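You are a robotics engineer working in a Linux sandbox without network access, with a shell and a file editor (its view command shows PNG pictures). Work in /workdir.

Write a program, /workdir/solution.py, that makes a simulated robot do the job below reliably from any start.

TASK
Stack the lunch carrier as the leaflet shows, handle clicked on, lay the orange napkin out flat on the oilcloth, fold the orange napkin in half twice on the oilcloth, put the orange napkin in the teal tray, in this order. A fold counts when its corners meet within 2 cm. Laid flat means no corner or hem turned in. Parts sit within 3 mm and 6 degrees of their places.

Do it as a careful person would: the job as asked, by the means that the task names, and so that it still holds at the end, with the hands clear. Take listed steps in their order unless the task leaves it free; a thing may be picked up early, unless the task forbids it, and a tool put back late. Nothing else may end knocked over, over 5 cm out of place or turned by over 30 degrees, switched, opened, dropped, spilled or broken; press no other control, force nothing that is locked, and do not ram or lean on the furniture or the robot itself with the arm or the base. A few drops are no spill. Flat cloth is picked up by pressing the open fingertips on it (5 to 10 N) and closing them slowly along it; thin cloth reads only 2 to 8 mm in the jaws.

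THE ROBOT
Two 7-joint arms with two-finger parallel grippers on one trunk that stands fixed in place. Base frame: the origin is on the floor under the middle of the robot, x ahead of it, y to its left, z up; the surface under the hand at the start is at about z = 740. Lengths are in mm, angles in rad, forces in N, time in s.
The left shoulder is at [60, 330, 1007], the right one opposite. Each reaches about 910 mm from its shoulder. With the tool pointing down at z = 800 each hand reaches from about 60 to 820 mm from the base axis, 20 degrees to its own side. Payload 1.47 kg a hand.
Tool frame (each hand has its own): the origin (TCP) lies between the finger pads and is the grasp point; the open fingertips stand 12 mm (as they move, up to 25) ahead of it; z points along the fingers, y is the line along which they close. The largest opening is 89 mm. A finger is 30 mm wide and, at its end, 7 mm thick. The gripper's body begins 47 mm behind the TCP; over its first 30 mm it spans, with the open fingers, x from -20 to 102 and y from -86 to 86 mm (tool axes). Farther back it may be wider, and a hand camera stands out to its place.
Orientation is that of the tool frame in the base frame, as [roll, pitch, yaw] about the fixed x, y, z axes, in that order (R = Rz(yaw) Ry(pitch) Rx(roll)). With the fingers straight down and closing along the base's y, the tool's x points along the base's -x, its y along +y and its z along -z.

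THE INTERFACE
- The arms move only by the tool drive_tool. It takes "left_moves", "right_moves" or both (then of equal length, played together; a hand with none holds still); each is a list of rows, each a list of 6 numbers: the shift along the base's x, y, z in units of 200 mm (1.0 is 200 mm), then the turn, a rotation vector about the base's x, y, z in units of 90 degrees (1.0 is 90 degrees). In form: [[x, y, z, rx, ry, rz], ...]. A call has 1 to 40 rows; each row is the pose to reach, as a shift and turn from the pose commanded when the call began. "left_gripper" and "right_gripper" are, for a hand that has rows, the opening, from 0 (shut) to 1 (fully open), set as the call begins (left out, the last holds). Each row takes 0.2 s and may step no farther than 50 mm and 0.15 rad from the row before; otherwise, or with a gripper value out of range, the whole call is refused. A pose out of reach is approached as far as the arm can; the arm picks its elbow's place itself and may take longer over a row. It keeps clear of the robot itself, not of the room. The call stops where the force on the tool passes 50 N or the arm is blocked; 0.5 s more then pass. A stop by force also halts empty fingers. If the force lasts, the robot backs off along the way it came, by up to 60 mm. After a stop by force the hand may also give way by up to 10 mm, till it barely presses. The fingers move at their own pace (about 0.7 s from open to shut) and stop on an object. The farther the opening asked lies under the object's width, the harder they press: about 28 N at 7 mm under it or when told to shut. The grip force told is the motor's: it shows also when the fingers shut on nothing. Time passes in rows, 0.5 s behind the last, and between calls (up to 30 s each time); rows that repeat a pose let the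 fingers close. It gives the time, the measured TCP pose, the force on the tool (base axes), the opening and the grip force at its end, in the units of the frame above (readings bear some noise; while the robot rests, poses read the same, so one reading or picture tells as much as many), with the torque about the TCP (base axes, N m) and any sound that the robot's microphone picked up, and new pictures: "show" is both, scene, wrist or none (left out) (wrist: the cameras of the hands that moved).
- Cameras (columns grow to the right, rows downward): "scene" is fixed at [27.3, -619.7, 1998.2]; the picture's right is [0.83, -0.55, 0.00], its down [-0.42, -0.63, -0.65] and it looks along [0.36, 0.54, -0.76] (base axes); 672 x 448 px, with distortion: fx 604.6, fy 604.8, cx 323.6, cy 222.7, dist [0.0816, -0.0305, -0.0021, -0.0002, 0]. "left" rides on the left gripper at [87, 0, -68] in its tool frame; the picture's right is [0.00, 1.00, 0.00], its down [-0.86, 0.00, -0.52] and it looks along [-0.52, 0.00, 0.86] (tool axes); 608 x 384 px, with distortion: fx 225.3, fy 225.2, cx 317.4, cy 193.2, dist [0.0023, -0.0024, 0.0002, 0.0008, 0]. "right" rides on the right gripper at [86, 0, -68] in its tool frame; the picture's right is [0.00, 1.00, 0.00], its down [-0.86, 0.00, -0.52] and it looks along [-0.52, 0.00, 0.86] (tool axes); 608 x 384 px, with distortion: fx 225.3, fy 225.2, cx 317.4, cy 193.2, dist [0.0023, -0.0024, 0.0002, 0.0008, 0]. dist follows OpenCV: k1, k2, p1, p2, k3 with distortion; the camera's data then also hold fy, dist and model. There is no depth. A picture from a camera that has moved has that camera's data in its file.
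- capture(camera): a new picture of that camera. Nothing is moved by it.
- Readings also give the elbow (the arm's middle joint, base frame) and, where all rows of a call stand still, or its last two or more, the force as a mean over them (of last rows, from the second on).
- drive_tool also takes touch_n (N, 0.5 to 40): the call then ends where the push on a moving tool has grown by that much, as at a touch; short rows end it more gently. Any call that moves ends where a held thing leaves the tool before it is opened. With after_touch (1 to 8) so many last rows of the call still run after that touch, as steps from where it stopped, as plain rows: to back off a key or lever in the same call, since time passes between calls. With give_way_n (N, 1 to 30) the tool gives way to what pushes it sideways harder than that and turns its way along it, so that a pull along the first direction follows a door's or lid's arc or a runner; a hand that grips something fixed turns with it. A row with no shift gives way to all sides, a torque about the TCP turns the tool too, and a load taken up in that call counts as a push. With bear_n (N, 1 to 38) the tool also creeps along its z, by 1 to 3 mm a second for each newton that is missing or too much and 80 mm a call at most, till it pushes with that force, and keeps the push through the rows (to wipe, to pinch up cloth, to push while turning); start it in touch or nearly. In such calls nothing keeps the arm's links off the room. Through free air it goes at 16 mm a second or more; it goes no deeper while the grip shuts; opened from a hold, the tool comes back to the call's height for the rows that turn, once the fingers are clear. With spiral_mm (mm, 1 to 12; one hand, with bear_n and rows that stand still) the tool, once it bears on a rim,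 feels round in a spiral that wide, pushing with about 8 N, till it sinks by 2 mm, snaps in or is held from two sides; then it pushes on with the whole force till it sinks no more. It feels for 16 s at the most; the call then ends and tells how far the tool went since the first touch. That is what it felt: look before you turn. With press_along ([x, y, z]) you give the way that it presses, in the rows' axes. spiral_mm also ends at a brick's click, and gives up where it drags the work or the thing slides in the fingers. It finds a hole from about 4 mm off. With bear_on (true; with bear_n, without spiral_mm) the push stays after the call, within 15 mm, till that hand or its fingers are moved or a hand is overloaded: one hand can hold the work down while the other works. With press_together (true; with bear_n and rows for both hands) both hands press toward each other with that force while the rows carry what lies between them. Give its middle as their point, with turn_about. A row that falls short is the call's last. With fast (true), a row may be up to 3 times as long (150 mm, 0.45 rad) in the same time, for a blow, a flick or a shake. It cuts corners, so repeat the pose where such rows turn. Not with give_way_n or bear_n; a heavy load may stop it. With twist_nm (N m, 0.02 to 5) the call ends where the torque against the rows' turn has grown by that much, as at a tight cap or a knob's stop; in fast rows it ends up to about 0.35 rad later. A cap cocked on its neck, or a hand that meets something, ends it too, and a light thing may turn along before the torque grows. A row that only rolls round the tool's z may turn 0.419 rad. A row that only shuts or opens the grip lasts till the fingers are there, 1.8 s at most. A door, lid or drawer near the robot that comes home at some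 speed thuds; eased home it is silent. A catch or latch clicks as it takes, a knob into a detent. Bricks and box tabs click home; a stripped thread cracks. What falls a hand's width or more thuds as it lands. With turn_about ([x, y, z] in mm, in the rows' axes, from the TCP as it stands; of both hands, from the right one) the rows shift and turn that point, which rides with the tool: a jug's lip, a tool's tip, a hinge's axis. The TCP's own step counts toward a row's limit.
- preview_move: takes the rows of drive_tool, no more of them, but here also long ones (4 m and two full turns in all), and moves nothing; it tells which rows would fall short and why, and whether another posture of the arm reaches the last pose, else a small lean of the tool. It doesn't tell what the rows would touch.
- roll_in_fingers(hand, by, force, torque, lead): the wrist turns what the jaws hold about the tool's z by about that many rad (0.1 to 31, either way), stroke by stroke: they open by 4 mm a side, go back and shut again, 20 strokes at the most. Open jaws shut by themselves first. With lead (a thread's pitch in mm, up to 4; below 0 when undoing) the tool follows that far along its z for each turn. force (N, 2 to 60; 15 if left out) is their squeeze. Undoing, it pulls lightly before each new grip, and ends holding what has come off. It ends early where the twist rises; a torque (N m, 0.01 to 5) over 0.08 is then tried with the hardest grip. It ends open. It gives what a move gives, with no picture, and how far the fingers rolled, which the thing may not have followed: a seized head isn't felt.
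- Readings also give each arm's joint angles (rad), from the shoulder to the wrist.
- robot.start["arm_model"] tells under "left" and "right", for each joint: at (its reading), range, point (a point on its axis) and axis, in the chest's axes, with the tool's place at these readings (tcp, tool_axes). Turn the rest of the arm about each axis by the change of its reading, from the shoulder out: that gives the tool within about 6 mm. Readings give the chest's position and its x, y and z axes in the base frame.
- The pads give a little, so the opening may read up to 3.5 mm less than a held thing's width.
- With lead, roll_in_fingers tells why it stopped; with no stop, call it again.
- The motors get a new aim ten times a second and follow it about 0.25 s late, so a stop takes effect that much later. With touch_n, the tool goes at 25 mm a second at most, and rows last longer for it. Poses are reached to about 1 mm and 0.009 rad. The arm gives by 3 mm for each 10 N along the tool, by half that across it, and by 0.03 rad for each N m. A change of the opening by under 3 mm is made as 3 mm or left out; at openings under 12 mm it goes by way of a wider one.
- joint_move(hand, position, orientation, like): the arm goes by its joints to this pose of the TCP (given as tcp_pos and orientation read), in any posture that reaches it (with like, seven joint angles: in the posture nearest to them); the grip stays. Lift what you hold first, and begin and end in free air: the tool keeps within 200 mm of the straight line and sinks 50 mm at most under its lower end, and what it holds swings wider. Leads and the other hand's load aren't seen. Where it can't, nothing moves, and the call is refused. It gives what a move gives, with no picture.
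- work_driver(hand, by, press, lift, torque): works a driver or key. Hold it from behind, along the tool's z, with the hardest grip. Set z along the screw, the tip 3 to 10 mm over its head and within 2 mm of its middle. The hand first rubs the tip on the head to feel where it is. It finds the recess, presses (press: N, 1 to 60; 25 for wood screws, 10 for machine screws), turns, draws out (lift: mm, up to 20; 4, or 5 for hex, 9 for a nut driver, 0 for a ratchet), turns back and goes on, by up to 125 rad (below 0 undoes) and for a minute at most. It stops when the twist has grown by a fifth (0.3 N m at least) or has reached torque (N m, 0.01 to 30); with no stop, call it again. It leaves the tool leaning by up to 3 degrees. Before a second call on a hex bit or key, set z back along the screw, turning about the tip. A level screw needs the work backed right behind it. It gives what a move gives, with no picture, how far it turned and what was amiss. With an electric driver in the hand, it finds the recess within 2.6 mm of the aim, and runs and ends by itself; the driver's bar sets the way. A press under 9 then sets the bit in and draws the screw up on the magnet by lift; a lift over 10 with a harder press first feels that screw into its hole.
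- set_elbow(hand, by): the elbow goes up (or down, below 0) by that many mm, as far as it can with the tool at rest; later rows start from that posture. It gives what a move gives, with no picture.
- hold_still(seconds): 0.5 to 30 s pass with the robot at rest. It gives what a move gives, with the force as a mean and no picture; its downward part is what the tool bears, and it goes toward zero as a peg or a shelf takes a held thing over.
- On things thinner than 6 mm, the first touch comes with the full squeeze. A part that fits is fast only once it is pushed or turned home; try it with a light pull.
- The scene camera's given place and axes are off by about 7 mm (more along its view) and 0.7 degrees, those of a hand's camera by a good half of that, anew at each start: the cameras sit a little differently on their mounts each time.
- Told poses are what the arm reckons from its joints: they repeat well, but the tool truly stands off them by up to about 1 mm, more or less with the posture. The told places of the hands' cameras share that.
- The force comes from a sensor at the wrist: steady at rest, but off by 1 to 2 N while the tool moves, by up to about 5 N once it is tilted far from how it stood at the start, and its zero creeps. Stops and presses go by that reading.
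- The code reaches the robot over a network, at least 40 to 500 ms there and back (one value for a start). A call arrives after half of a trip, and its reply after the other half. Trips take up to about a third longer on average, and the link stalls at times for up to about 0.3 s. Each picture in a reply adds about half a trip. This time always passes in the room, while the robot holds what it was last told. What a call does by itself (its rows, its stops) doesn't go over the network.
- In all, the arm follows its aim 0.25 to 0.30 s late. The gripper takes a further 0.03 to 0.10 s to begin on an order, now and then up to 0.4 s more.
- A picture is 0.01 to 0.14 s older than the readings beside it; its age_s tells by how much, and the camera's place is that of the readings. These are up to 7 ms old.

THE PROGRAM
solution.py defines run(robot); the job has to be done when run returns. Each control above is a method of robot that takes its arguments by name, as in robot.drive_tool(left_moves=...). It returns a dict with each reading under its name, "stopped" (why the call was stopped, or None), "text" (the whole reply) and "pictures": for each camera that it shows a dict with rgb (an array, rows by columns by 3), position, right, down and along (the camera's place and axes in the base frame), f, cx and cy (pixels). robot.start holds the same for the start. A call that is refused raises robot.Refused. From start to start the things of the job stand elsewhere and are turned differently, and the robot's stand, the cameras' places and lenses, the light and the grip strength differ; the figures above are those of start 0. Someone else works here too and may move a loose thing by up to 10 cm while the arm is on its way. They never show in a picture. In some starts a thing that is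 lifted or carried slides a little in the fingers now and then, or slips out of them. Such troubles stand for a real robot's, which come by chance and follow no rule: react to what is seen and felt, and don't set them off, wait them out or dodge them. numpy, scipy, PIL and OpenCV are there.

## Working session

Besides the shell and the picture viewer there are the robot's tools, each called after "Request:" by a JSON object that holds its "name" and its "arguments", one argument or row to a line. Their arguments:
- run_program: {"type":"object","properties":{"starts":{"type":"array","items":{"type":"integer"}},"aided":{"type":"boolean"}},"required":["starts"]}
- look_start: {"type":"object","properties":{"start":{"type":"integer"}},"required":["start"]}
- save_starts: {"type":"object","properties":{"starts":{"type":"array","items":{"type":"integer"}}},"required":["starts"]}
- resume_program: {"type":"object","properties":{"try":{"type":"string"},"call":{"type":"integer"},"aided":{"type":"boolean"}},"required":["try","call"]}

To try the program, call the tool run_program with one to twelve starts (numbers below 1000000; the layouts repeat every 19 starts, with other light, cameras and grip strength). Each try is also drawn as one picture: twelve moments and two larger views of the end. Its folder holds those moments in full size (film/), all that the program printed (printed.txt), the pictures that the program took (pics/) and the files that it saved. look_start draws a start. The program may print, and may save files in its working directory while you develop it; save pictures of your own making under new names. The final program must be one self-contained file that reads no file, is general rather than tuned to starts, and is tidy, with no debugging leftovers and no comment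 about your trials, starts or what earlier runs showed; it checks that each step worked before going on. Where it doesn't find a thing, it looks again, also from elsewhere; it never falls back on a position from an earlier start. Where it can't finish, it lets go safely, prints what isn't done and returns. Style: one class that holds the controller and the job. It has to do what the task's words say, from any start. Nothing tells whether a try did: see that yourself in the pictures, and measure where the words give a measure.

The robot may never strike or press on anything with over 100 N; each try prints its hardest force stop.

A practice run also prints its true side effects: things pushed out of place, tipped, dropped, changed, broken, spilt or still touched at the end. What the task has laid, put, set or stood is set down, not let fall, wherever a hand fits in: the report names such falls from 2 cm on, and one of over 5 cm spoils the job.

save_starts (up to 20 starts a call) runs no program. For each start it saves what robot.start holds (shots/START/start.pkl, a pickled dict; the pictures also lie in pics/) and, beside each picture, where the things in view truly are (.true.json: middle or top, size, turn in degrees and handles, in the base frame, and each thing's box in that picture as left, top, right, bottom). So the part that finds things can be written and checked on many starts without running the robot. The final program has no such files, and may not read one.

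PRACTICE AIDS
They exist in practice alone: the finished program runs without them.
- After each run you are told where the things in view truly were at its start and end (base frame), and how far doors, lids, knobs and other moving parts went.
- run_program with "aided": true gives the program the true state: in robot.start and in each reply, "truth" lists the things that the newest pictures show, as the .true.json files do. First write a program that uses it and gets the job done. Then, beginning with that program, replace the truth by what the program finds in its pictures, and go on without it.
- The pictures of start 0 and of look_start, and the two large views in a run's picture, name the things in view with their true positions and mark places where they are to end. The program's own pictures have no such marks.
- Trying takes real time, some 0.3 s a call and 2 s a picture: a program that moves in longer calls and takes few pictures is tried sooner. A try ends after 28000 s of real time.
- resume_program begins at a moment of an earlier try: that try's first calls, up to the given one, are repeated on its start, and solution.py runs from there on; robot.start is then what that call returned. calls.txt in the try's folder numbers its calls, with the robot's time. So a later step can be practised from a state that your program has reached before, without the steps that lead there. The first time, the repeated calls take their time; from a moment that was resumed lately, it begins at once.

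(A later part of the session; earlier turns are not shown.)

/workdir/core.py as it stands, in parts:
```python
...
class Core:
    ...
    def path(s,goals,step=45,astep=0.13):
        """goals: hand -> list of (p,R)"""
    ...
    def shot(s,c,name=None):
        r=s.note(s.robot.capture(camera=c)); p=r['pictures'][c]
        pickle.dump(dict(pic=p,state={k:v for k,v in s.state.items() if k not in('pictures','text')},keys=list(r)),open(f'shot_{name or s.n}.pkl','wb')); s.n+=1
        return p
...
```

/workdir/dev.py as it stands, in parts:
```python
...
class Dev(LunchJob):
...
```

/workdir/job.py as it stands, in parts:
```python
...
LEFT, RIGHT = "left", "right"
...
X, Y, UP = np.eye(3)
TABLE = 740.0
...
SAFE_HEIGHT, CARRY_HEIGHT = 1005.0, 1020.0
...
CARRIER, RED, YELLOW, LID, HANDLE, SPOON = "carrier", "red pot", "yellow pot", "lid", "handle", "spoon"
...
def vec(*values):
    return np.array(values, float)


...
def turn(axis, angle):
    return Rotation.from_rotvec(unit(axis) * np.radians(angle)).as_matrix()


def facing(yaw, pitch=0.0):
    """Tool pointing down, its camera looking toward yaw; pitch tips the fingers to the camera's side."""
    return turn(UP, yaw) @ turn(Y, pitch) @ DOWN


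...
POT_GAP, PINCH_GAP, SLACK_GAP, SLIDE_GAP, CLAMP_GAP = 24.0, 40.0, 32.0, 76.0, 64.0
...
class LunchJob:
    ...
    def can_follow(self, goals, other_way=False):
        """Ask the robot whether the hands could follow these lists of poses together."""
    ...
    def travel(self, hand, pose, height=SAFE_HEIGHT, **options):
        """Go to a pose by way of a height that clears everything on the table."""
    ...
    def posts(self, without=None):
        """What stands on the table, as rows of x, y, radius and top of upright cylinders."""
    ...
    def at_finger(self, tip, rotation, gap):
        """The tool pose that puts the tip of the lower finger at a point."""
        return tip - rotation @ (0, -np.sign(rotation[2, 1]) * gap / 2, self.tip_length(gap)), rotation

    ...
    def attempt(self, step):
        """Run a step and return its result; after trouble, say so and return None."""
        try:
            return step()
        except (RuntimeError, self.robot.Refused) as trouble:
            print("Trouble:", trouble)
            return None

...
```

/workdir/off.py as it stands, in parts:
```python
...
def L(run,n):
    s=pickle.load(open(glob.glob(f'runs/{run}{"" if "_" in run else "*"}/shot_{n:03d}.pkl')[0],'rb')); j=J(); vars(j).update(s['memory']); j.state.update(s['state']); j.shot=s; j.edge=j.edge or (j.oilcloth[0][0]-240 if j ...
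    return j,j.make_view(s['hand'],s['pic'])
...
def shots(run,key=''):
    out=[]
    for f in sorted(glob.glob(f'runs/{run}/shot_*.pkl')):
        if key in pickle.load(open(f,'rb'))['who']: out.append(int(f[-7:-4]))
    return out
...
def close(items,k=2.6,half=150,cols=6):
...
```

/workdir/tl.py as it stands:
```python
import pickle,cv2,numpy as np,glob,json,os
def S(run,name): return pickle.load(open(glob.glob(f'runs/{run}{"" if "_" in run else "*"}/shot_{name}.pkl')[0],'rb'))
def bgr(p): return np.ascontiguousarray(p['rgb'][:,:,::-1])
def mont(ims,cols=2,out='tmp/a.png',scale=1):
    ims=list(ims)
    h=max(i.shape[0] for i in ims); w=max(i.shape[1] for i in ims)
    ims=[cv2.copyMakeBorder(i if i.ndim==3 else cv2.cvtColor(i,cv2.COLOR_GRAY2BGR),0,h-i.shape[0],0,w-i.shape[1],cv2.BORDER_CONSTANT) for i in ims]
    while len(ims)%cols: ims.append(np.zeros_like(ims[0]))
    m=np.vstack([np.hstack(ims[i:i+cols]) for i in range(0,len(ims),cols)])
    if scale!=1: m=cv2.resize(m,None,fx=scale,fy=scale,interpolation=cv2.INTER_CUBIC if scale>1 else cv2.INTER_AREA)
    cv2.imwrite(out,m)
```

```bash
cd /workdir && cat x_d1.py && cat build.py dev.py && cat off.py && cat lg
```

```text
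def run(robot):
    j=Dev(robot)
    def cs(O):
        j.scene(); t=j.T['orange napkin']; c=np.array(t['own_corners']); return str((c-O).round().astype(int).tolist()).replace(', ',','),'d',sorted(int(norm(a-b)) for a,b in combinations(c,2)),t['top_z'],t['lies_open'],j.gap(LEFT)
    j.travel(LEFT,(vec(j.edge+85,170,SAFE_HEIGHT),facing(105)),gap=CLAMP_GAP)
    for y in (145,175,200,230):
        out=[]
        for a in (15,25,35):
            try:
                side=vec(j.edge-OVERHANG,y,TABLE); c=j.plan_clamp(side,a); out.append(f'{a}:{c.lean}')
                out[-1]+='/%d'%j.plan_turnover(c,side+312*toward(a)).tilt
            except RuntimeError as e: out.append('X')
        print(y,*out)
    sl=j.slide
    def slide(*a): sl(*a); print('slid',a[2],round(a[3]),*cs(vec(j.edge,0,TABLE)))
    j.slide=slide; cl=j.clamp
    def clamp(p): cl(p); print('clamped',p.depth,p.lean,p.tip,*cs(p.tip)); j.look(LEFT)
    j.clamp=clamp
    j.attempt(lambda:j.fold_second(j.see_napkin())); print('FOLD',*cs(j.oilcloth[0]))
    c=j.see_napkin(); print(j.progress(c))
    j.attempt(lambda:j.put_in_tray(c)); print('TRAY',*cs(j.tray[0]),j.T['lunch tray']['top'])
    print(j.progress(j.see_napkin()))
import glob,sys,pickle,base64
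s=''.join(open(f).read() for f in sorted(glob.glob('src/*.py')))
open('job.py','w').write(s)
mem='MEM=None\n'
if len(sys.argv)>2:
    run,n=sys.argv[2],int(sys.argv[3]); sh=pickle.load(open(f'runs/{run}/shot_{n:03d}.pkl','rb'))
    mem='MEM=%r\n'%base64.b64encode(pickle.dumps((sh['memory'],sh['state'])))
    t=sh['state']['time_s']; print([l.strip() for l in open(f'runs/{run}/calls.txt') if 'capture' in l and 0<=float(l.split()[1])-t<3], sh['who'])
if len(sys.argv)>1: s+='\n'+open('dev.py').read()+mem+open(sys.argv[1]).read()
open('solution.py','w').write(s)

# ======================================================== development hooks
import pickle, time, traceback
np.set_printoptions(precision=1, suppress=True, linewidth=170)
class Dev(LunchJob):
    count = 0
    def __init__(self, robot):
        super().__init__(robot); self.logf = open('log.txt', 'w'); self.T = {}; self.calls = 0; self.tag = ''
        self.note_truth(robot.start)
        if MEM:
            import base64
            m, st = pickle.loads(base64.b64decode(MEM)); vars(self).update(m); self.state = {**st, **robot.start}; self.count = 0
    def note_truth(self, r):
        self.T.update({t['name']: t for t in r.get('truth') or []})
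    def log(self, *a):
        print(f"[{self.state['time_s']:.0f}]", *a, file=self.logf, flush=True)
    def memory(self):
        return {k: v for k, v in vars(self).items() if k not in ('robot', 'state', 'logf') and not callable(v)}
    def look(self, hand):
        r = self.robot.capture(camera=hand); self.note_truth(r); pic = r['pictures'][hand]
        who = '/'.join(f.name for f in traceback.extract_stack()[-4:-1])
        pickle.dump(dict(pic=pic, hand=hand, who=who, memory=self.memory(), truth=r.get('truth'), state={k: v for k, v in self.state.items() if k not in ('pictures', 'text', 'truth')}), open(f'shot_{self.count:03d}.pkl', 'wb'))
        self.log(f'LOOK {self.count:03d}', hand, who); self.count += 1
        return self.make_view(hand, pic)
    def scene(self):
        r = self.robot.capture(camera='scene'); self.note_truth(r); return r
    def drive(self, **a):
        s = super().drive(**a); t = self.state
        who = '/'.join([f.name for f in traceback.extract_stack()[:-1] if f.name not in ('move', 'move_both', 'go', 'drive')][-2:])
        for h in (LEFT, RIGHT):
            if h + '_moves' in a:
                self.log(who, h[0], len(a[h + '_moves']), self.pose(h)[0], 'F', self.force(h), 'gap', self.gap(h), {k: v for k, v in a.items() if not k.endswith(('moves', 'gripper'))} or '', 'STOP ' + s.split('hand):')[-1][:60] if s else '', 'j', '[' + ' '.join('%.3f' % a for a in t[h + '_joint angles']) + ']', 'q', np.array(Rotation.from_matrix(self.pose(h)[1]).as_rotvec()).round(3).tolist())
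        extra = [l for l in t['text'].splitlines() if not l.startswith(('time_s', 'left_', 'right_', 'chest', 'left joints allow', 'right joints allow', 'stopped in row'))]
        if extra: self.log('   text:', ' | '.join(extra)[:400])
        return s
    def can_follow(self, goals, other_way=False):
        ok = super().can_follow(goals, other_way)
        if not ok or len(goals) > 1: self.log('   preview', ok, self.kind, self.preview[:330].replace('\n', ' | '))
        return ok
    def rearrange(self, hand, pose):
        a = np.array(self.state[hand + '_joint angles']); super().rearrange(hand, pose); self.log('   rearrange', hand, a, np.array(self.state[hand + '_joint angles']))
    def gauge(self, hand, views, freedom=IN_PINCH):
        h = self.held[hand]; old = h.pose
        try: super().gauge(hand, views, freedom)
        finally:
            d = chain(inverse(old), h.pose); self.log('   gauge', h.name, d[0], np.degrees(Rotation.from_matrix(d[1]).as_rotvec()), 'support %.2f' % self.support(views, chain(self.pose(hand), h.pose), SHAPES[h.name], 2))
    def spot(self, name, view):
        ok = super().spot(name, view); p = self.parts.get(name)
        self.log('   spot', name, ok, *((p[0], '%.1f' % heading(p[1][:, 0]), p[1][:, 2]) if ok else ()))
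        return ok
    def tell(self, *names):
        for n in names:
            t = self.T.get(n); print(n, t and (t.get('centre'), t.get('yaw'), t.get('tilt'), t.get('foot_top_z')))
    def track(self, name, view, *a):
        ok = super().track(name, view, *a); p = self.parts[name]; v = self.past_load(view); o = self.shape_of(name)
        self.log('   track', name, ok, p[0], '%.1f' % heading(p[1][:, 0]), 'support %.2f seen %d/%d' % (self.support([v], p, o), self.trace(v, p, o)[3].sum(), len(o.edges)))
        return ok
    def guard(self, *steps):
        try:
            for step in steps: step()
        except RuntimeError as e:
            print('FAIL', e); self.log('FAIL', e)
    def nap(self, tag='', hand=None, say=True):
        if hand: self.look(hand)
        else: self.scene()
        t = self.T['orange napkin']; c = np.array(t['own_corners'])
        line = f"{tag} {c.astype(int).tolist()} open {t['lies_open']} top {t['top_z']:.0f} gaps {self.gap(LEFT)} {self.gap(RIGHT)}".replace(', ', ',')
        self.log('NAP', line)
        if say: print(line)
        return c
    def cheat(self):
        self.scene(); self.oilcloth = vec(*self.T['oilcloth']['top']), np.eye(3)
    def props(self):
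        """obstacles from the truth, as if the carrier were finished"""
        self.scene()
        for n, t in ((CARRIER, 'lunch carrier'), (RED, 'red lunch pot'), (YELLOW, 'yellow lunch pot')):
            self.parts[n] = at_height(self.T[t]['centre'], TABLE), turn(UP, self.T[t]['yaw'] + 180)
        self.stack = [CARRIER, RED, YELLOW, LID, HANDLE, SPOON]
    note = ''; kind = ''
    def rub(self, slides, start, stop, force):
        super().rub(slides, start, stop, force)
        if stop == 0: self.note += ''.join(f" {h[0]}{self.gap(h)}/{np.degrees(np.arcsin(norm(self.tilt(self.pose(h))))):.0f}" for h in slides)
    def record(self, tag):
        self.scene(); t = self.T['orange napkin']; c = np.array(t['own_corners'])
        self.log('REC', tag, '|', self.kind, '|', self.note, '| open', t['lies_open'], 'top %.0f' % t['top_z'], 'sides', norm(c - np.roll(c, -1, 0)).astype(int).tolist(), '| shot', self.count)
    def attempt(self, step):
        try: return step()
        except (RuntimeError, self.robot.Refused) as e:
            self.note += ' !' + str(e)[:60]; self.log('TROUBLE', e)
            if self.loud: print('Trouble', e)
    loud = True
    def gaps_between(self, tag):
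        self.scene(); t = self.T['orange napkin']; c = np.array(t['own_corners'])
        d = sorted(int(norm(a - b)) for a, b in combinations(c, 2))
        line = f"{tag} {self.note} d {d} top {t['top_z']:.0f} open {t['lies_open']} {(c - self.oilcloth[0]).astype(int).tolist()}".replace(', ', ',')
        self.log('FOLD', line); self.note = ''; return line
from tl import *
import subprocess,types,glob as G
open('job.py','w').write(''.join(open(f).read() for f in sorted(G.glob('src/*.py'))))
from job import *
np.set_printoptions(precision=2,suppress=True,linewidth=170)
def J(): return LunchJob(types.SimpleNamespace(start={}))
def VW(j,s,h):
    j.state.update(s['state']); return j.make_view(h,s['pic'])
def img(v): return np.ascontiguousarray(v.image[:,:,::-1]).clip(0,255).astype(np.uint8)
def calib(run):
    j=J(); si=[]
    for n in 'calL0 calL1 calL2 calR0 calR1 calR2 survey car red yel'.split():
        v=VW(j,S(run,n),LEFT if 'L' in n else RIGHT); r=j.camera_from_dots(v)
        if r: si.append((v,*r))
    j.solve_mounts(si); j.si=si; return j
import os
def cal(run):
    f=f'tmp/cal_{run}.pkl'
    if not os.path.exists(f):
        j=calib(run); pickle.dump((j.mount,j.oilcloth),open(f,'wb'))
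    j=J(); j.mount,j.oilcloth=pickle.load(open(f,'rb')); return j
def over(j,v,pose,sh,half=90,k=3,centre=None,span=1.5):
    _,px,n,seen=j.trace(v,pose,sh); h=j.edge_hits(v,pose,sh,span)
    u=j.project(v,apply(pose,sh.edges[:,:3].mean(0)) if centre is None else centre); u=np.clip(u,0,[608,384]); x0,y0=int(u[0])-half,int(u[1])-half
    im=cv2.copyMakeBorder(img(v),300,300,300,300,0)[y0+300:y0+300+2*half,x0+300:x0+300+2*half]
    im=cv2.resize(im,None,fx=k,fy=k,interpolation=cv2.INTER_CUBIC)
    for p,s,w in zip((px-[x0,y0]+.5)*k-.5,seen,h.weight):
        if s: cv2.circle(im,(int(round(p[0])),int(round(p[1]))),1,(0,255,0) if w>.5 else (255,0,255),-1)
    return im
RUNS=[f'007_start{k}' for k in (4,8,12,13,15,16,25,28)]
def TR(run): return pickle.load(open(f'runs/{run}/truth.pkl','rb'))
def L(run,n):
    s=pickle.load(open(glob.glob(f'runs/{run}{"" if "_" in run else "*"}/shot_{n:03d}.pkl')[0],'rb')); j=J(); vars(j).update(s['memory']); j.state.update(s['state']); j.shot=s; j.edge=j.edge or (j.oilcloth[0][0]-240 if j.oilcloth else 300)
    return j,j.make_view(s['hand'],s['pic'])
def film(run,ns,cols=3,scale=1,**k):
    ims=[]
    for n in ns:
        j,v=L(run,n); im=bgr(j.shot['pic']); cv2.putText(im,f"{n} {v.hand[0]} {j.shot['who'][-40:]}",(5,378),0,0.5,(0,0,255),1); ims.append(im)
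    mont(ims,cols,scale=scale,**k)
def top(j,v,x=(280,800),y=(-60,660),outline=True,truth=True,z=TABLE+2):
    spots,col,seen=j.top_view(v,z)
    a=np.ascontiguousarray(col[...,::-1].clip(0,255).astype(np.uint8))
    c=j.cloth_in(v) if outline else None
    if c:
        for p in c.outline[::2]: a[int((p[0]-280)/2),int((p[1]+460)/2)]=(255,0,0)
    a=np.ascontiguousarray(a[(x[0]-280)//2:(x[1]-280)//2,(y[0]+460)//2:(y[1]+460)//2][::-1,::-1])
    t={t['name']:t for t in j.shot.get('truth') or []}.get('orange napkin')
    if truth and t:
        for k,p in enumerate(t['own_corners']):
            u=(int((y[1]-p[1])/2),int((x[1]-p[0])/2)); cv2.circle(a,u,3,(0,255,0),1); cv2.putText(a,str(k),(u[0]+3,u[1]-3),0,0.4,(0,80,0),1)
    return a
def shots(run,key=''):
    out=[]
    for f in sorted(glob.glob(f'runs/{run}/shot_*.pkl')):
        if key in pickle.load(open(f,'rb'))['who']: out.append(int(f[-7:-4]))
    return out
def tops(runs,key,cols=None,scale=1,skip=0,**k):
    rows=[[top(*L(r,n),**k) for n in shots(r,key)[skip:]] for r in runs]
    w=cols or max(map(len,rows)); ims=[]
    for row in rows: ims+=row+[np.zeros((1,1,3),np.uint8)]*(-len(row)%w)
    mont(ims,w,scale=scale)
def crops(run,ns,cols=4,box=(170,130,440,330),scale=1.6):
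    ims=[]
    for n in ns:
        j,v=L(run,n); im=np.ascontiguousarray(bgr(j.shot['pic'])[box[1]:box[3],box[0]:box[2]]); cv2.putText(im,f"{n}{v.hand[0]}",(3,12),0,0.4,(255,0,0),1); ims.append(im)
    mont(ims,cols,scale=scale)
def scenes(run,ns=None,cols=3,box=(130,60,400,330),scale=2):
    fs=sorted(glob.glob(f'runs/{run}/pics/*scene.png')); fs=fs if ns is None else [fs[n] for n in ns]
    mont([cv2.imread(f)[box[1]:box[3],box[0]:box[2]] for f in fs],cols,scale=scale)
def parse(j,v,x=(280,780),y=(20,560),k=1.5,z=TABLE+2,label=''):
    sp=grid(np.arange(x[1],x[0],-2/k),np.arange(y[1],y[0],-2/k),z); col,_=j.colours(v,sp); a=np.ascontiguousarray(col[...,::-1].clip(0,255).astype(np.uint8))
    P=lambda p:(int(round((y[1]-p[1])*k/2)),int(round((x[1]-p[0])*k/2)))
    c=j.cloth_in(v,z)
    if c:
        for p in c.outline[::2]: cv2.circle(a,P(p),0,(255,0,0))
        for n,f in enumerate(j.facets(c)):
            for (i,m),s in f.items():
                cv2.circle(a,P(s[0]),2,(0,0,0),-1)
                for key in ((i+1,m),(i,m+1)):
                    if key in f: cv2.line(a,P(s[0]),P(f[key][0]),[(0,0,0),(160,0,0),(0,120,0),(160,0,160)][n%4])
        for h in j.hems(c):
            cv2.polylines(a,[np.array([P(p) for p in h.points])],False,(255,0,255) if h.true>0.7 else (0,0,255),2 if h.true>0.4 else 1)
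            for e,ok in zip((0,-1),h.corners):
                if ok>0.5: cv2.circle(a,P(h.points[e]),5,(255,0,255),1)
    t={t['name']:t for t in j.shot.get('truth') or []}.get('orange napkin')
    for n,p in enumerate(t['own_corners'] if t else []): cv2.circle(a,P(p),2,(0,255,0) if p[2]<743 else (255,255,0),-1)
    cv2.putText(a,label+('' if c and c.whole else ' cut'),(3,12),0,0.45,(255,255,255),1)
    return a
def seq(runs,key='see_napkin',cols=9,k=0.8,skip=0,upto=99,x=(280,760),y=(-210,330)):
    ims=[]
    for r in runs:
        ns=shots(r,key); ns=[n for n in ns if n+1 not in ns or L(r,n+1)[0].state['time_s']-L(r,n)[0].state['time_s']>15][skip:upto]; row=[]
        for n in ns:
            j,v=L(r,n); oy=j.oilcloth[0][1]; ox=j.oilcloth[0][0]-540; a=parse(j,v,x=(x[0]+ox,x[1]+ox),y=(oy+y[0],oy+y[1]),k=k,label=f'{r[9:]}:{n} {getattr(j,"kind","")[:5]}'); row.append(a)
        ims+=row+[np.zeros((1,1,3),np.uint8)]*(-len(row)%cols)
    mont(ims,cols)
def zoom(items,cols=4,k=2.6,x=(-215,185),y=(-160,220),over=False):
    ims=[]
    for r,n in items:
        j,v=L(r,n); O=j.oilcloth[0]; xx=(O[0]+x[0],O[0]+x[1]); yy=(O[1]+y[0],O[1]+y[1])
        if over: ims.append(parse(j,v,x=xx,y=yy,k=k,label=f'{r}:{n}')); continue
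        v.image=j.shot['pic']['rgb'].astype(np.float32)
        sp=grid(np.arange(xx[1],xx[0],-2/k),np.arange(yy[1],yy[0],-2/k),TABLE+2); col,_=j.colours(v,sp); a=np.ascontiguousarray((1.25*col[...,::-1]).clip(0,255).astype(np.uint8))
        t={t['name']:t for t in j.shot.get('truth') or []}.get('orange napkin')
        for p in t['own_corners'] if t else []: cv2.circle(a,(int((yy[1]-p[1])*k/2),int((xx[1]-p[0])*k/2)),2,(0,255,0) if p[2]<742 else (255,255,0),-1)
        cv2.putText(a,f'{r}:{n} {getattr(j,"kind","")} {getattr(j,"note","")}',(3,12),0,0.45,(255,255,255),1); ims.append(a)
    mont(ims,cols)
def recs(run):
    out=[]
    for l in open(f'runs/{run}/log.txt'):
        if ' REC ' in l:
            p=[x.strip() for x in l.split(' REC ')[1].split('|')]; out.append(dict(run=run,tag=p[0],kind=p[1],note=p[2],open=float(p[3].split()[1]),shot=int(p[4].split()[1])))
    return out
def after(r):
    """the last picture of the look that follows a record"""
    n=r['shot']; t=L(r['run'],n)[0].state['time_s']
    while os.path.exists(f"runs/{r['run']}/shot_{n+1:03d}.pkl") and L(r['run'],n+1)[0].state['time_s']-t<9: n+=1
    return n
def tiles(rs,cols=6,k=1.6,x=(-235,175),y=(-165,225),name='tmp/a.png'):
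    ims=[]
    for r in rs:
        if r is None: ims.append(np.zeros((1,1,3),np.uint8)); continue
        j,v=L(r['run'],after(r)); O=j.oilcloth[0]; xx=(O[0]+x[0],O[0]+x[1]); yy=(O[1]+y[0],O[1]+y[1])
        v.image=j.shot['pic']['rgb'].astype(np.float32)
        sp=grid(np.arange(xx[1],xx[0],-2/k),np.arange(yy[1],yy[0],-2/k),TABLE+2); col,_=j.colours(v,sp); col*=150/np.percentile(col[...,0],80); a=np.ascontiguousarray((1.15*col[...,::-1]).clip(0,255).astype(np.uint8))
        t={t['name']:t for t in j.shot.get('truth') or []}.get('orange napkin')
        for p in t['own_corners'] if t else []: cv2.circle(a,(int((yy[1]-p[1])*k/2),int((xx[1]-p[0])*k/2)),2,(0,255,0) if p[2]<742 else (255,255,0),-1)
        cv2.putText(a,f"{r['run'][9:]}:{r['tag']} {r['open']} {r['kind'][-12:]} {r['note'][:18]}",(2,11),0,0.38,(255,255,255),1); ims.append(a)
    mont(ims,cols)
def allrecs(n): return [r for d in sorted(glob.glob(f'runs/{n}_*')) for r in recs(d[5:])]
def close(items,k=2.6,half=150,cols=6):
    ims=[]
    for r,n in items:
        j,v=L(r,n); t={t['name']:t for t in j.shot.get('truth') or []}.get('orange napkin'); m=np.array(t['centre']) if t else j.napkin
        v.image=j.shot['pic']['rgb'].astype(np.float32); xx=(m[0]-half,m[0]+half); yy=(m[1]-half,m[1]+half)
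        sp=grid(np.arange(xx[1],xx[0],-2/k),np.arange(yy[1],yy[0],-2/k),TABLE+5); col,_=j.colours(v,sp); a=np.ascontiguousarray((1.2*col[...,::-1]).clip(0,255).astype(np.uint8))
        for p in t['own_corners'] if t else []: cv2.circle(a,(int((yy[1]-p[1])*k/2),int((xx[1]-p[0])*k/2)),2,(0,255,0) if p[2]<743 else (255,255,0),-1)
        cv2.putText(a,f'{r}:{n}',(3,12),0,0.45,(255,255,255),1); ims.append(a)
    mont(ims,min(cols,len(ims)))
def story(r,wrist=(),scene=slice(None),cols=4,box=(150,100,330,235),k=2.4):
    ims=[]
    for f in sorted(glob.glob(f'runs/{r}/pics/*scene.png'))[scene]: ims.append(cv2.resize(cv2.imread(f)[box[1]:box[3],box[0]:box[2]],None,fx=k,fy=k,interpolation=cv2.INTER_CUBIC))
    for n in wrist:
        j,v=L(r,n); ims.append(cv2.resize(bgr(j.shot['pic'])[90:360,130:490],None,fx=1.2,fy=1.2,interpolation=cv2.INTER_CUBIC))
    mont(ims,cols)
#!/bin/bash
# lg run from to
grep -v "text: \(left\|right\) joints allow a turn about the tool's z of: \[[-0-9., ]*\]\( | right joints.*\]\)\?$" runs/$1/log.txt | awk -v a=${2:-0} -v b=${3:-99999} '{t=substr($1,2)+0} t>=a&&t<=b' | sed -e 's/  */ /g' -e 's/\[ /[/g' $( [ -z "$J" ] && echo '-e s/.j.\[.*$//' ) | cut -c1-${W:-200}
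```

```bash
cd /workdir && cat runs/068*/printed.txt | cut -c1-220; python -c "
from off import *
r='068_start59'
print([(n,L(r,n)[0].shot['who'][-40:]) for n in shots(r)])
close([(r,n) for n in shots(r,'see_napkin')][:8],k=1.9,half=200,cols=4)
"
```

```text
145 15:55 X 25:55/45 35:55/45
175 15:55/45 25:55/45 35:55/45
200 15:55/45 25:55/45 35:55/45
230 X 25:55/45 35:55/45
slid [-89.9 -98.    0. ] -73 [[243,354,9],[-28,238,-26],[-21,233,-31],[243,355,1]] d [8, 9, 292, 293, 296, 296] 771.0 0.47 79.9
slid [-2.6  4.9  0. ] -6 [[246,352,9],[-25,256,-34],[-18,252,-37],[247,353,1]] d [8, 8, 286, 286, 290, 290] 764.0 0.47 79.9
clamped 28.30605213971798 55 [291.4 204.  743. ] [[253,148,6],[-39,47,-9],[-40,43,-11],[254,149,-2]] d [4, 8, 309, 310, 311, 312] 762.0 0.48 2.4
FOLD [[4,31,10],[3,24,9],[-3,19,17],[5,32,1]] d [7, 9, 11, 11, 15, 22] 771.0 0.26 44.0
3
slid [-147.7  -39.4    0. ] 92 [[-25,275,-43],[-35,272,-25],[-36,267,-16],[-11,275,-47]] d [10, 14, 20, 30, 32, 40] 755.0 0.25 79.9
clamped 29.40934737513448 55 [291.8 208.4 743. ] [[-11,67,-52],[-5,49,-40],[-40,59,1],[3,67,-54]] d [14, 22, 24, 54, 60, 70] 760.0 0.25 2.7
TRAY [[42,32,5],[-76,60,7],[-76,60,12],[19,13,5]] d [5, 29, 106, 106, 121, 121] 798.0 0.25 44.3 [690.0, 640.0, 744.0]
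0
[(0, 'see_napkin/look_down/look_at'), (1, 'see_napkin/look_down/look_at'), (2, 'see_napkin/look_down/look_at'), (3, '<lambda>/fold_second/clamp'), (4, 'see_napkin/look_down/look_at'), (5, 'see_napkin/look_down/look_at'), (6, '<lambda>/put_in_tray/clamp'), (7, '<lambda>/put_in_tray/lay_in_tray'), (8, 'see_napkin/look_down/look_at')]
```

View /workdir/tmp/a.png

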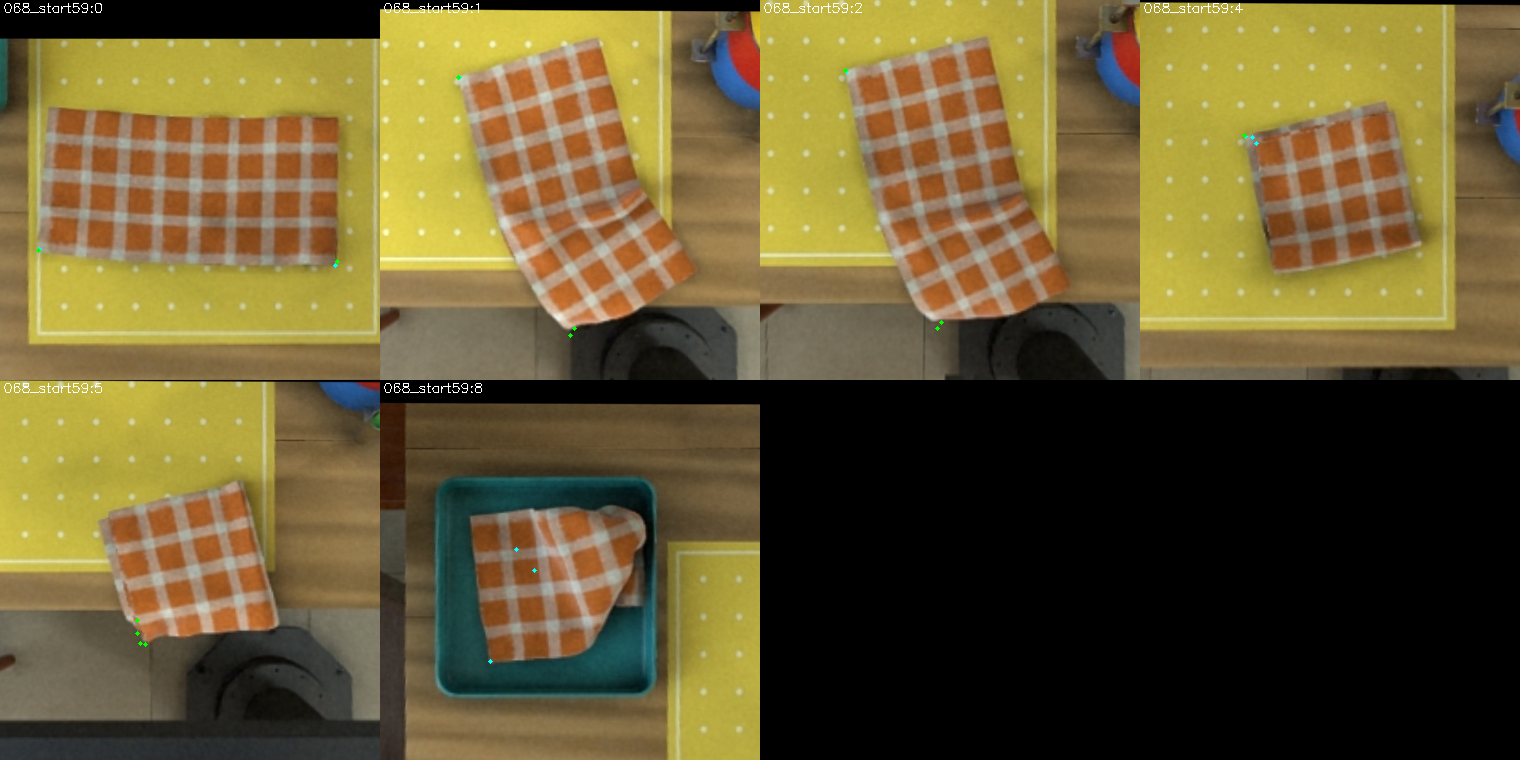

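```bash
cd /workdir && cat > x_d2.py <<'EOF'
def run(robot):
    j=Dev(robot)
    print(j.edge,j.oilcloth[0],j.parts[CARRIER][0])
    def rot(lean,phi,side): return turn(Y,-lean)@turn(X,phi)@facing(90*side)
    def why(): 
        import re
        return 'x'
    for side in (1,-1):
      for y in (160,210,260,300,360,400):
        j.attempt(lambda:j.travel(LEFT,(vec(j.edge+130,y,SAFE_HEIGHT-60),facing(100*side)),gap=CLAMP_GAP))
        out=[]
        for phi in (-35,-20,0,15,25,35):
            best='--'
            for lean in (65,55,45):
                R=rot(lean,phi,side); tip=vec(j.edge-3-14*abs(np.sin(np.radians(phi))),y,TABLE+3)
                poses=[j.at_finger(tip+far*X+rise*UP,R,CLAMP_GAP) for far,rise in ((-10,100),(-40,22),(-36,-12),(0,-32),(0,0))]
                if j.can_follow({LEFT:poses}):
                    best=str(lean)
                    for tilt in (45,30):
                        arc=[j.at_finger(tip+(1-np.cos(np.pi*s))/2*255*X+(85*np.sin(np.pi*s)+12*s)*UP,rot(lean-s*(lean+tilt),phi,side),0) for s in np.linspace(0,1,7)[1:]]
                        if j.can_follow({LEFT:poses+arc}): best+='/%d'%tilt; break
                    break
            out.append(f'{phi}:{best}')
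        print(side,y,*out)
EOF
python build.py x_d2.py 067_start59 53 && python - <<'EOF'
import sys; sys.path.insert(0,'/workdir')
from off import *
for k in list(range(50,60))+[64,65]:
    r=f'067_start{k}'; n=shots(r)[-1]; j,v=L(r,n); O=j.oilcloth[0]; p=j.posts()
    print(k,k%19,O[:2].round(),'edge',j.shot['memory']['edge'],(j.parts[CARRIER][0]-O)[:2].round(),'maxy',round((p[:,1]+p[:,2]).max()-O[1]))
EOF
```

```text
['354 560.8 s capture'] see_napkin/look_down/look_at
50 12 [540. 320.] edge None [  -8. -297.] maxy -214
51 13 [540. 270.] edge 298.86910540446956 [  25. -266.] maxy -183
52 14 [540. 319.] edge None [  21. -282.] maxy -199
53 15 [540. 220.] edge 299.16719600214833 [  24. -299.] maxy -216
54 16 [540. 220.] edge 300.01873066014093 [  -3. -223.] maxy -140
55 17 [540. 270.] edge None [  24. -301.] maxy -218
56 18 [539. 320.] edge 299.4561925764201 [  30. -283.] maxy -201
57 0 [540. 270.] edge 298.73488735869 [   8. -231.] maxy -176
58 1 [539. 320.] edge 298.417717469236 [  23. -290.] maxy -207
59 2 [539. 321.] edge 298.38531941112353 [  23. -283.] maxy -200
64 7 [540. 220.] edge 299.83274427674985 [  24. -299.] maxy -216
65 8 [590. 219.] edge 349.9127130860825 [  25. -300.] maxy -217
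```

Request:
{"name": "resume_program", "arguments": {
  "try": "067_start59",
  "call": 354,
  "aided": true
}}

```text
start 59: the program ran to its end; ended at 616 s after 229 calls; force stops 0; side effects: none; picture: runs/069_start59/film.png
truly, at the start (base frame, mm): lunch carrier middle [544.0, 35.0, 835.0], turned -94.0 degrees; red lunch pot middle [380.0, 101.0, 767.0], turned -84.0 degrees; yellow lunch pot middle [699.0, 38.0, 767.0], turned -87.0 degrees; carrier lid middle [480.0, -123.0, 754.0], turned -91.0 degrees; lunch spoon middle [637.0, -163.0, 746.0], turned 90.0 degrees; carrier handle middle [698.0, -118.0, 755.0], turned 1.0 degrees; orange napkin middle [401.0, 645.0, 765.0], its own corners [[435.0, 631.0, 740.0], [373.0, 534.0, 741.0], [441.0, 580.0, 765.0], [362.0, 763.0, 744.0]], 18% lying open; oilcloth top [540.0, 320.0, 740.0], turned -90.0 degrees; lunch tray top [690.0, 640.0, 744.0], turned -90.0 degrees; white stave middle [568.0, -423.0, 814.0], turned -90.0 degrees; blue stave middle [568.0, -345.0, 814.0], turned -90.0 degrees; red stave middle [614.0, -423.0, 814.0], turned -90.0 degrees; white stave middle [614.0, -345.0, 814.0], turned -90.0 degrees; red stave middle [568.0, -267.0, 814.0], turned -90.0 degrees; tension hoop middle [444.0, -333.0, 748.0], turned -60.0 degrees; blue stave middle [660.0, -423.0, 814.0], turned -90.0 degrees
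truly, at the end (base frame, mm): lunch carrier middle [545.0, 35.0, 835.0], turned -92.0 degrees; red lunch pot middle [561.0, 36.0, 815.0], turned -92.0 degrees; yellow lunch pot middle [562.0, 36.0, 863.0], turned -92.0 degrees; carrier lid middle [562.0, 37.0, 898.0], turned 18.0 degrees; lunch spoon middle [482.0, 38.0, 819.0], turned -92.0 degrees; carrier handle middle [562.0, 35.0, 932.0], turned 88.0 degrees; orange napkin middle [502.0, 338.0, 742.0], its own corners [[439.0, 496.0, 749.0], [423.0, 185.0, 745.0], [427.0, 183.0, 741.0], [438.0, 497.0, 741.0]], 51% lying open; oilcloth top [540.0, 320.0, 740.0], turned -90.0 degrees; lunch tray top [690.0, 640.0, 744.0], turned -90.0 degrees; white stave middle [568.0, -423.0, 814.0], turned -90.0 degrees; blue stave middle [568.0, -345.0, 814.0], turned -90.0 degrees; red stave middle [614.0, -423.0, 814.0], turned -90.0 degrees; tension hoop middle [444.0, -333.0, 748.0], turned -60.0 degrees; drum base middle [544.0, -595.0, 840.0], turned -90.0 degrees; white stave middle [614.0, -345.0, 814.0], turned -90.0 degrees; blue stave middle [660.0, -423.0, 814.0], turned -90.0 degrees
298.38531941112353 [539.4 320.5 740. ] [562.2  37.6 740.1]
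1 160 -35:-- -20:-- 0:55/30 15:55/30 25:55/30 35:65/30
1 210 -35:-- -20:-- 0:-- 15:55/45 25:55/45 35:65/45
1 260 -35:-- -20:-- 0:-- 15:-- 25:55/45 35:65/45
1 300 -35:-- -20:-- 0:-- 15:-- 25:-- 35:65/45
1 360 -35:55/45 -20:-- 0:-- 15:-- 25:-- 35:--
1 400 -35:65/45 -20:-- 0:-- 15:-- 25:-- 35:--
-1 160 -35:-- -20:-- 0:-- 15:-- 25:55/30 35:65
-1 210 -35:-- -20:-- 0:-- 15:-- 25:-- 35:65
-1 260 -35:-- -20:-- 0:-- 15:-- 25:-- 35:--
-1 300 -35:-- -20:-- 0:-- 15:-- 25:-- 35:--
-1 360 -35:65/45 -20:-- 0:-- 15:-- 25:-- 35:--
-1 400 -35:65/45 -20:-- 0:-- 15:-- 25:-- 35:--
```

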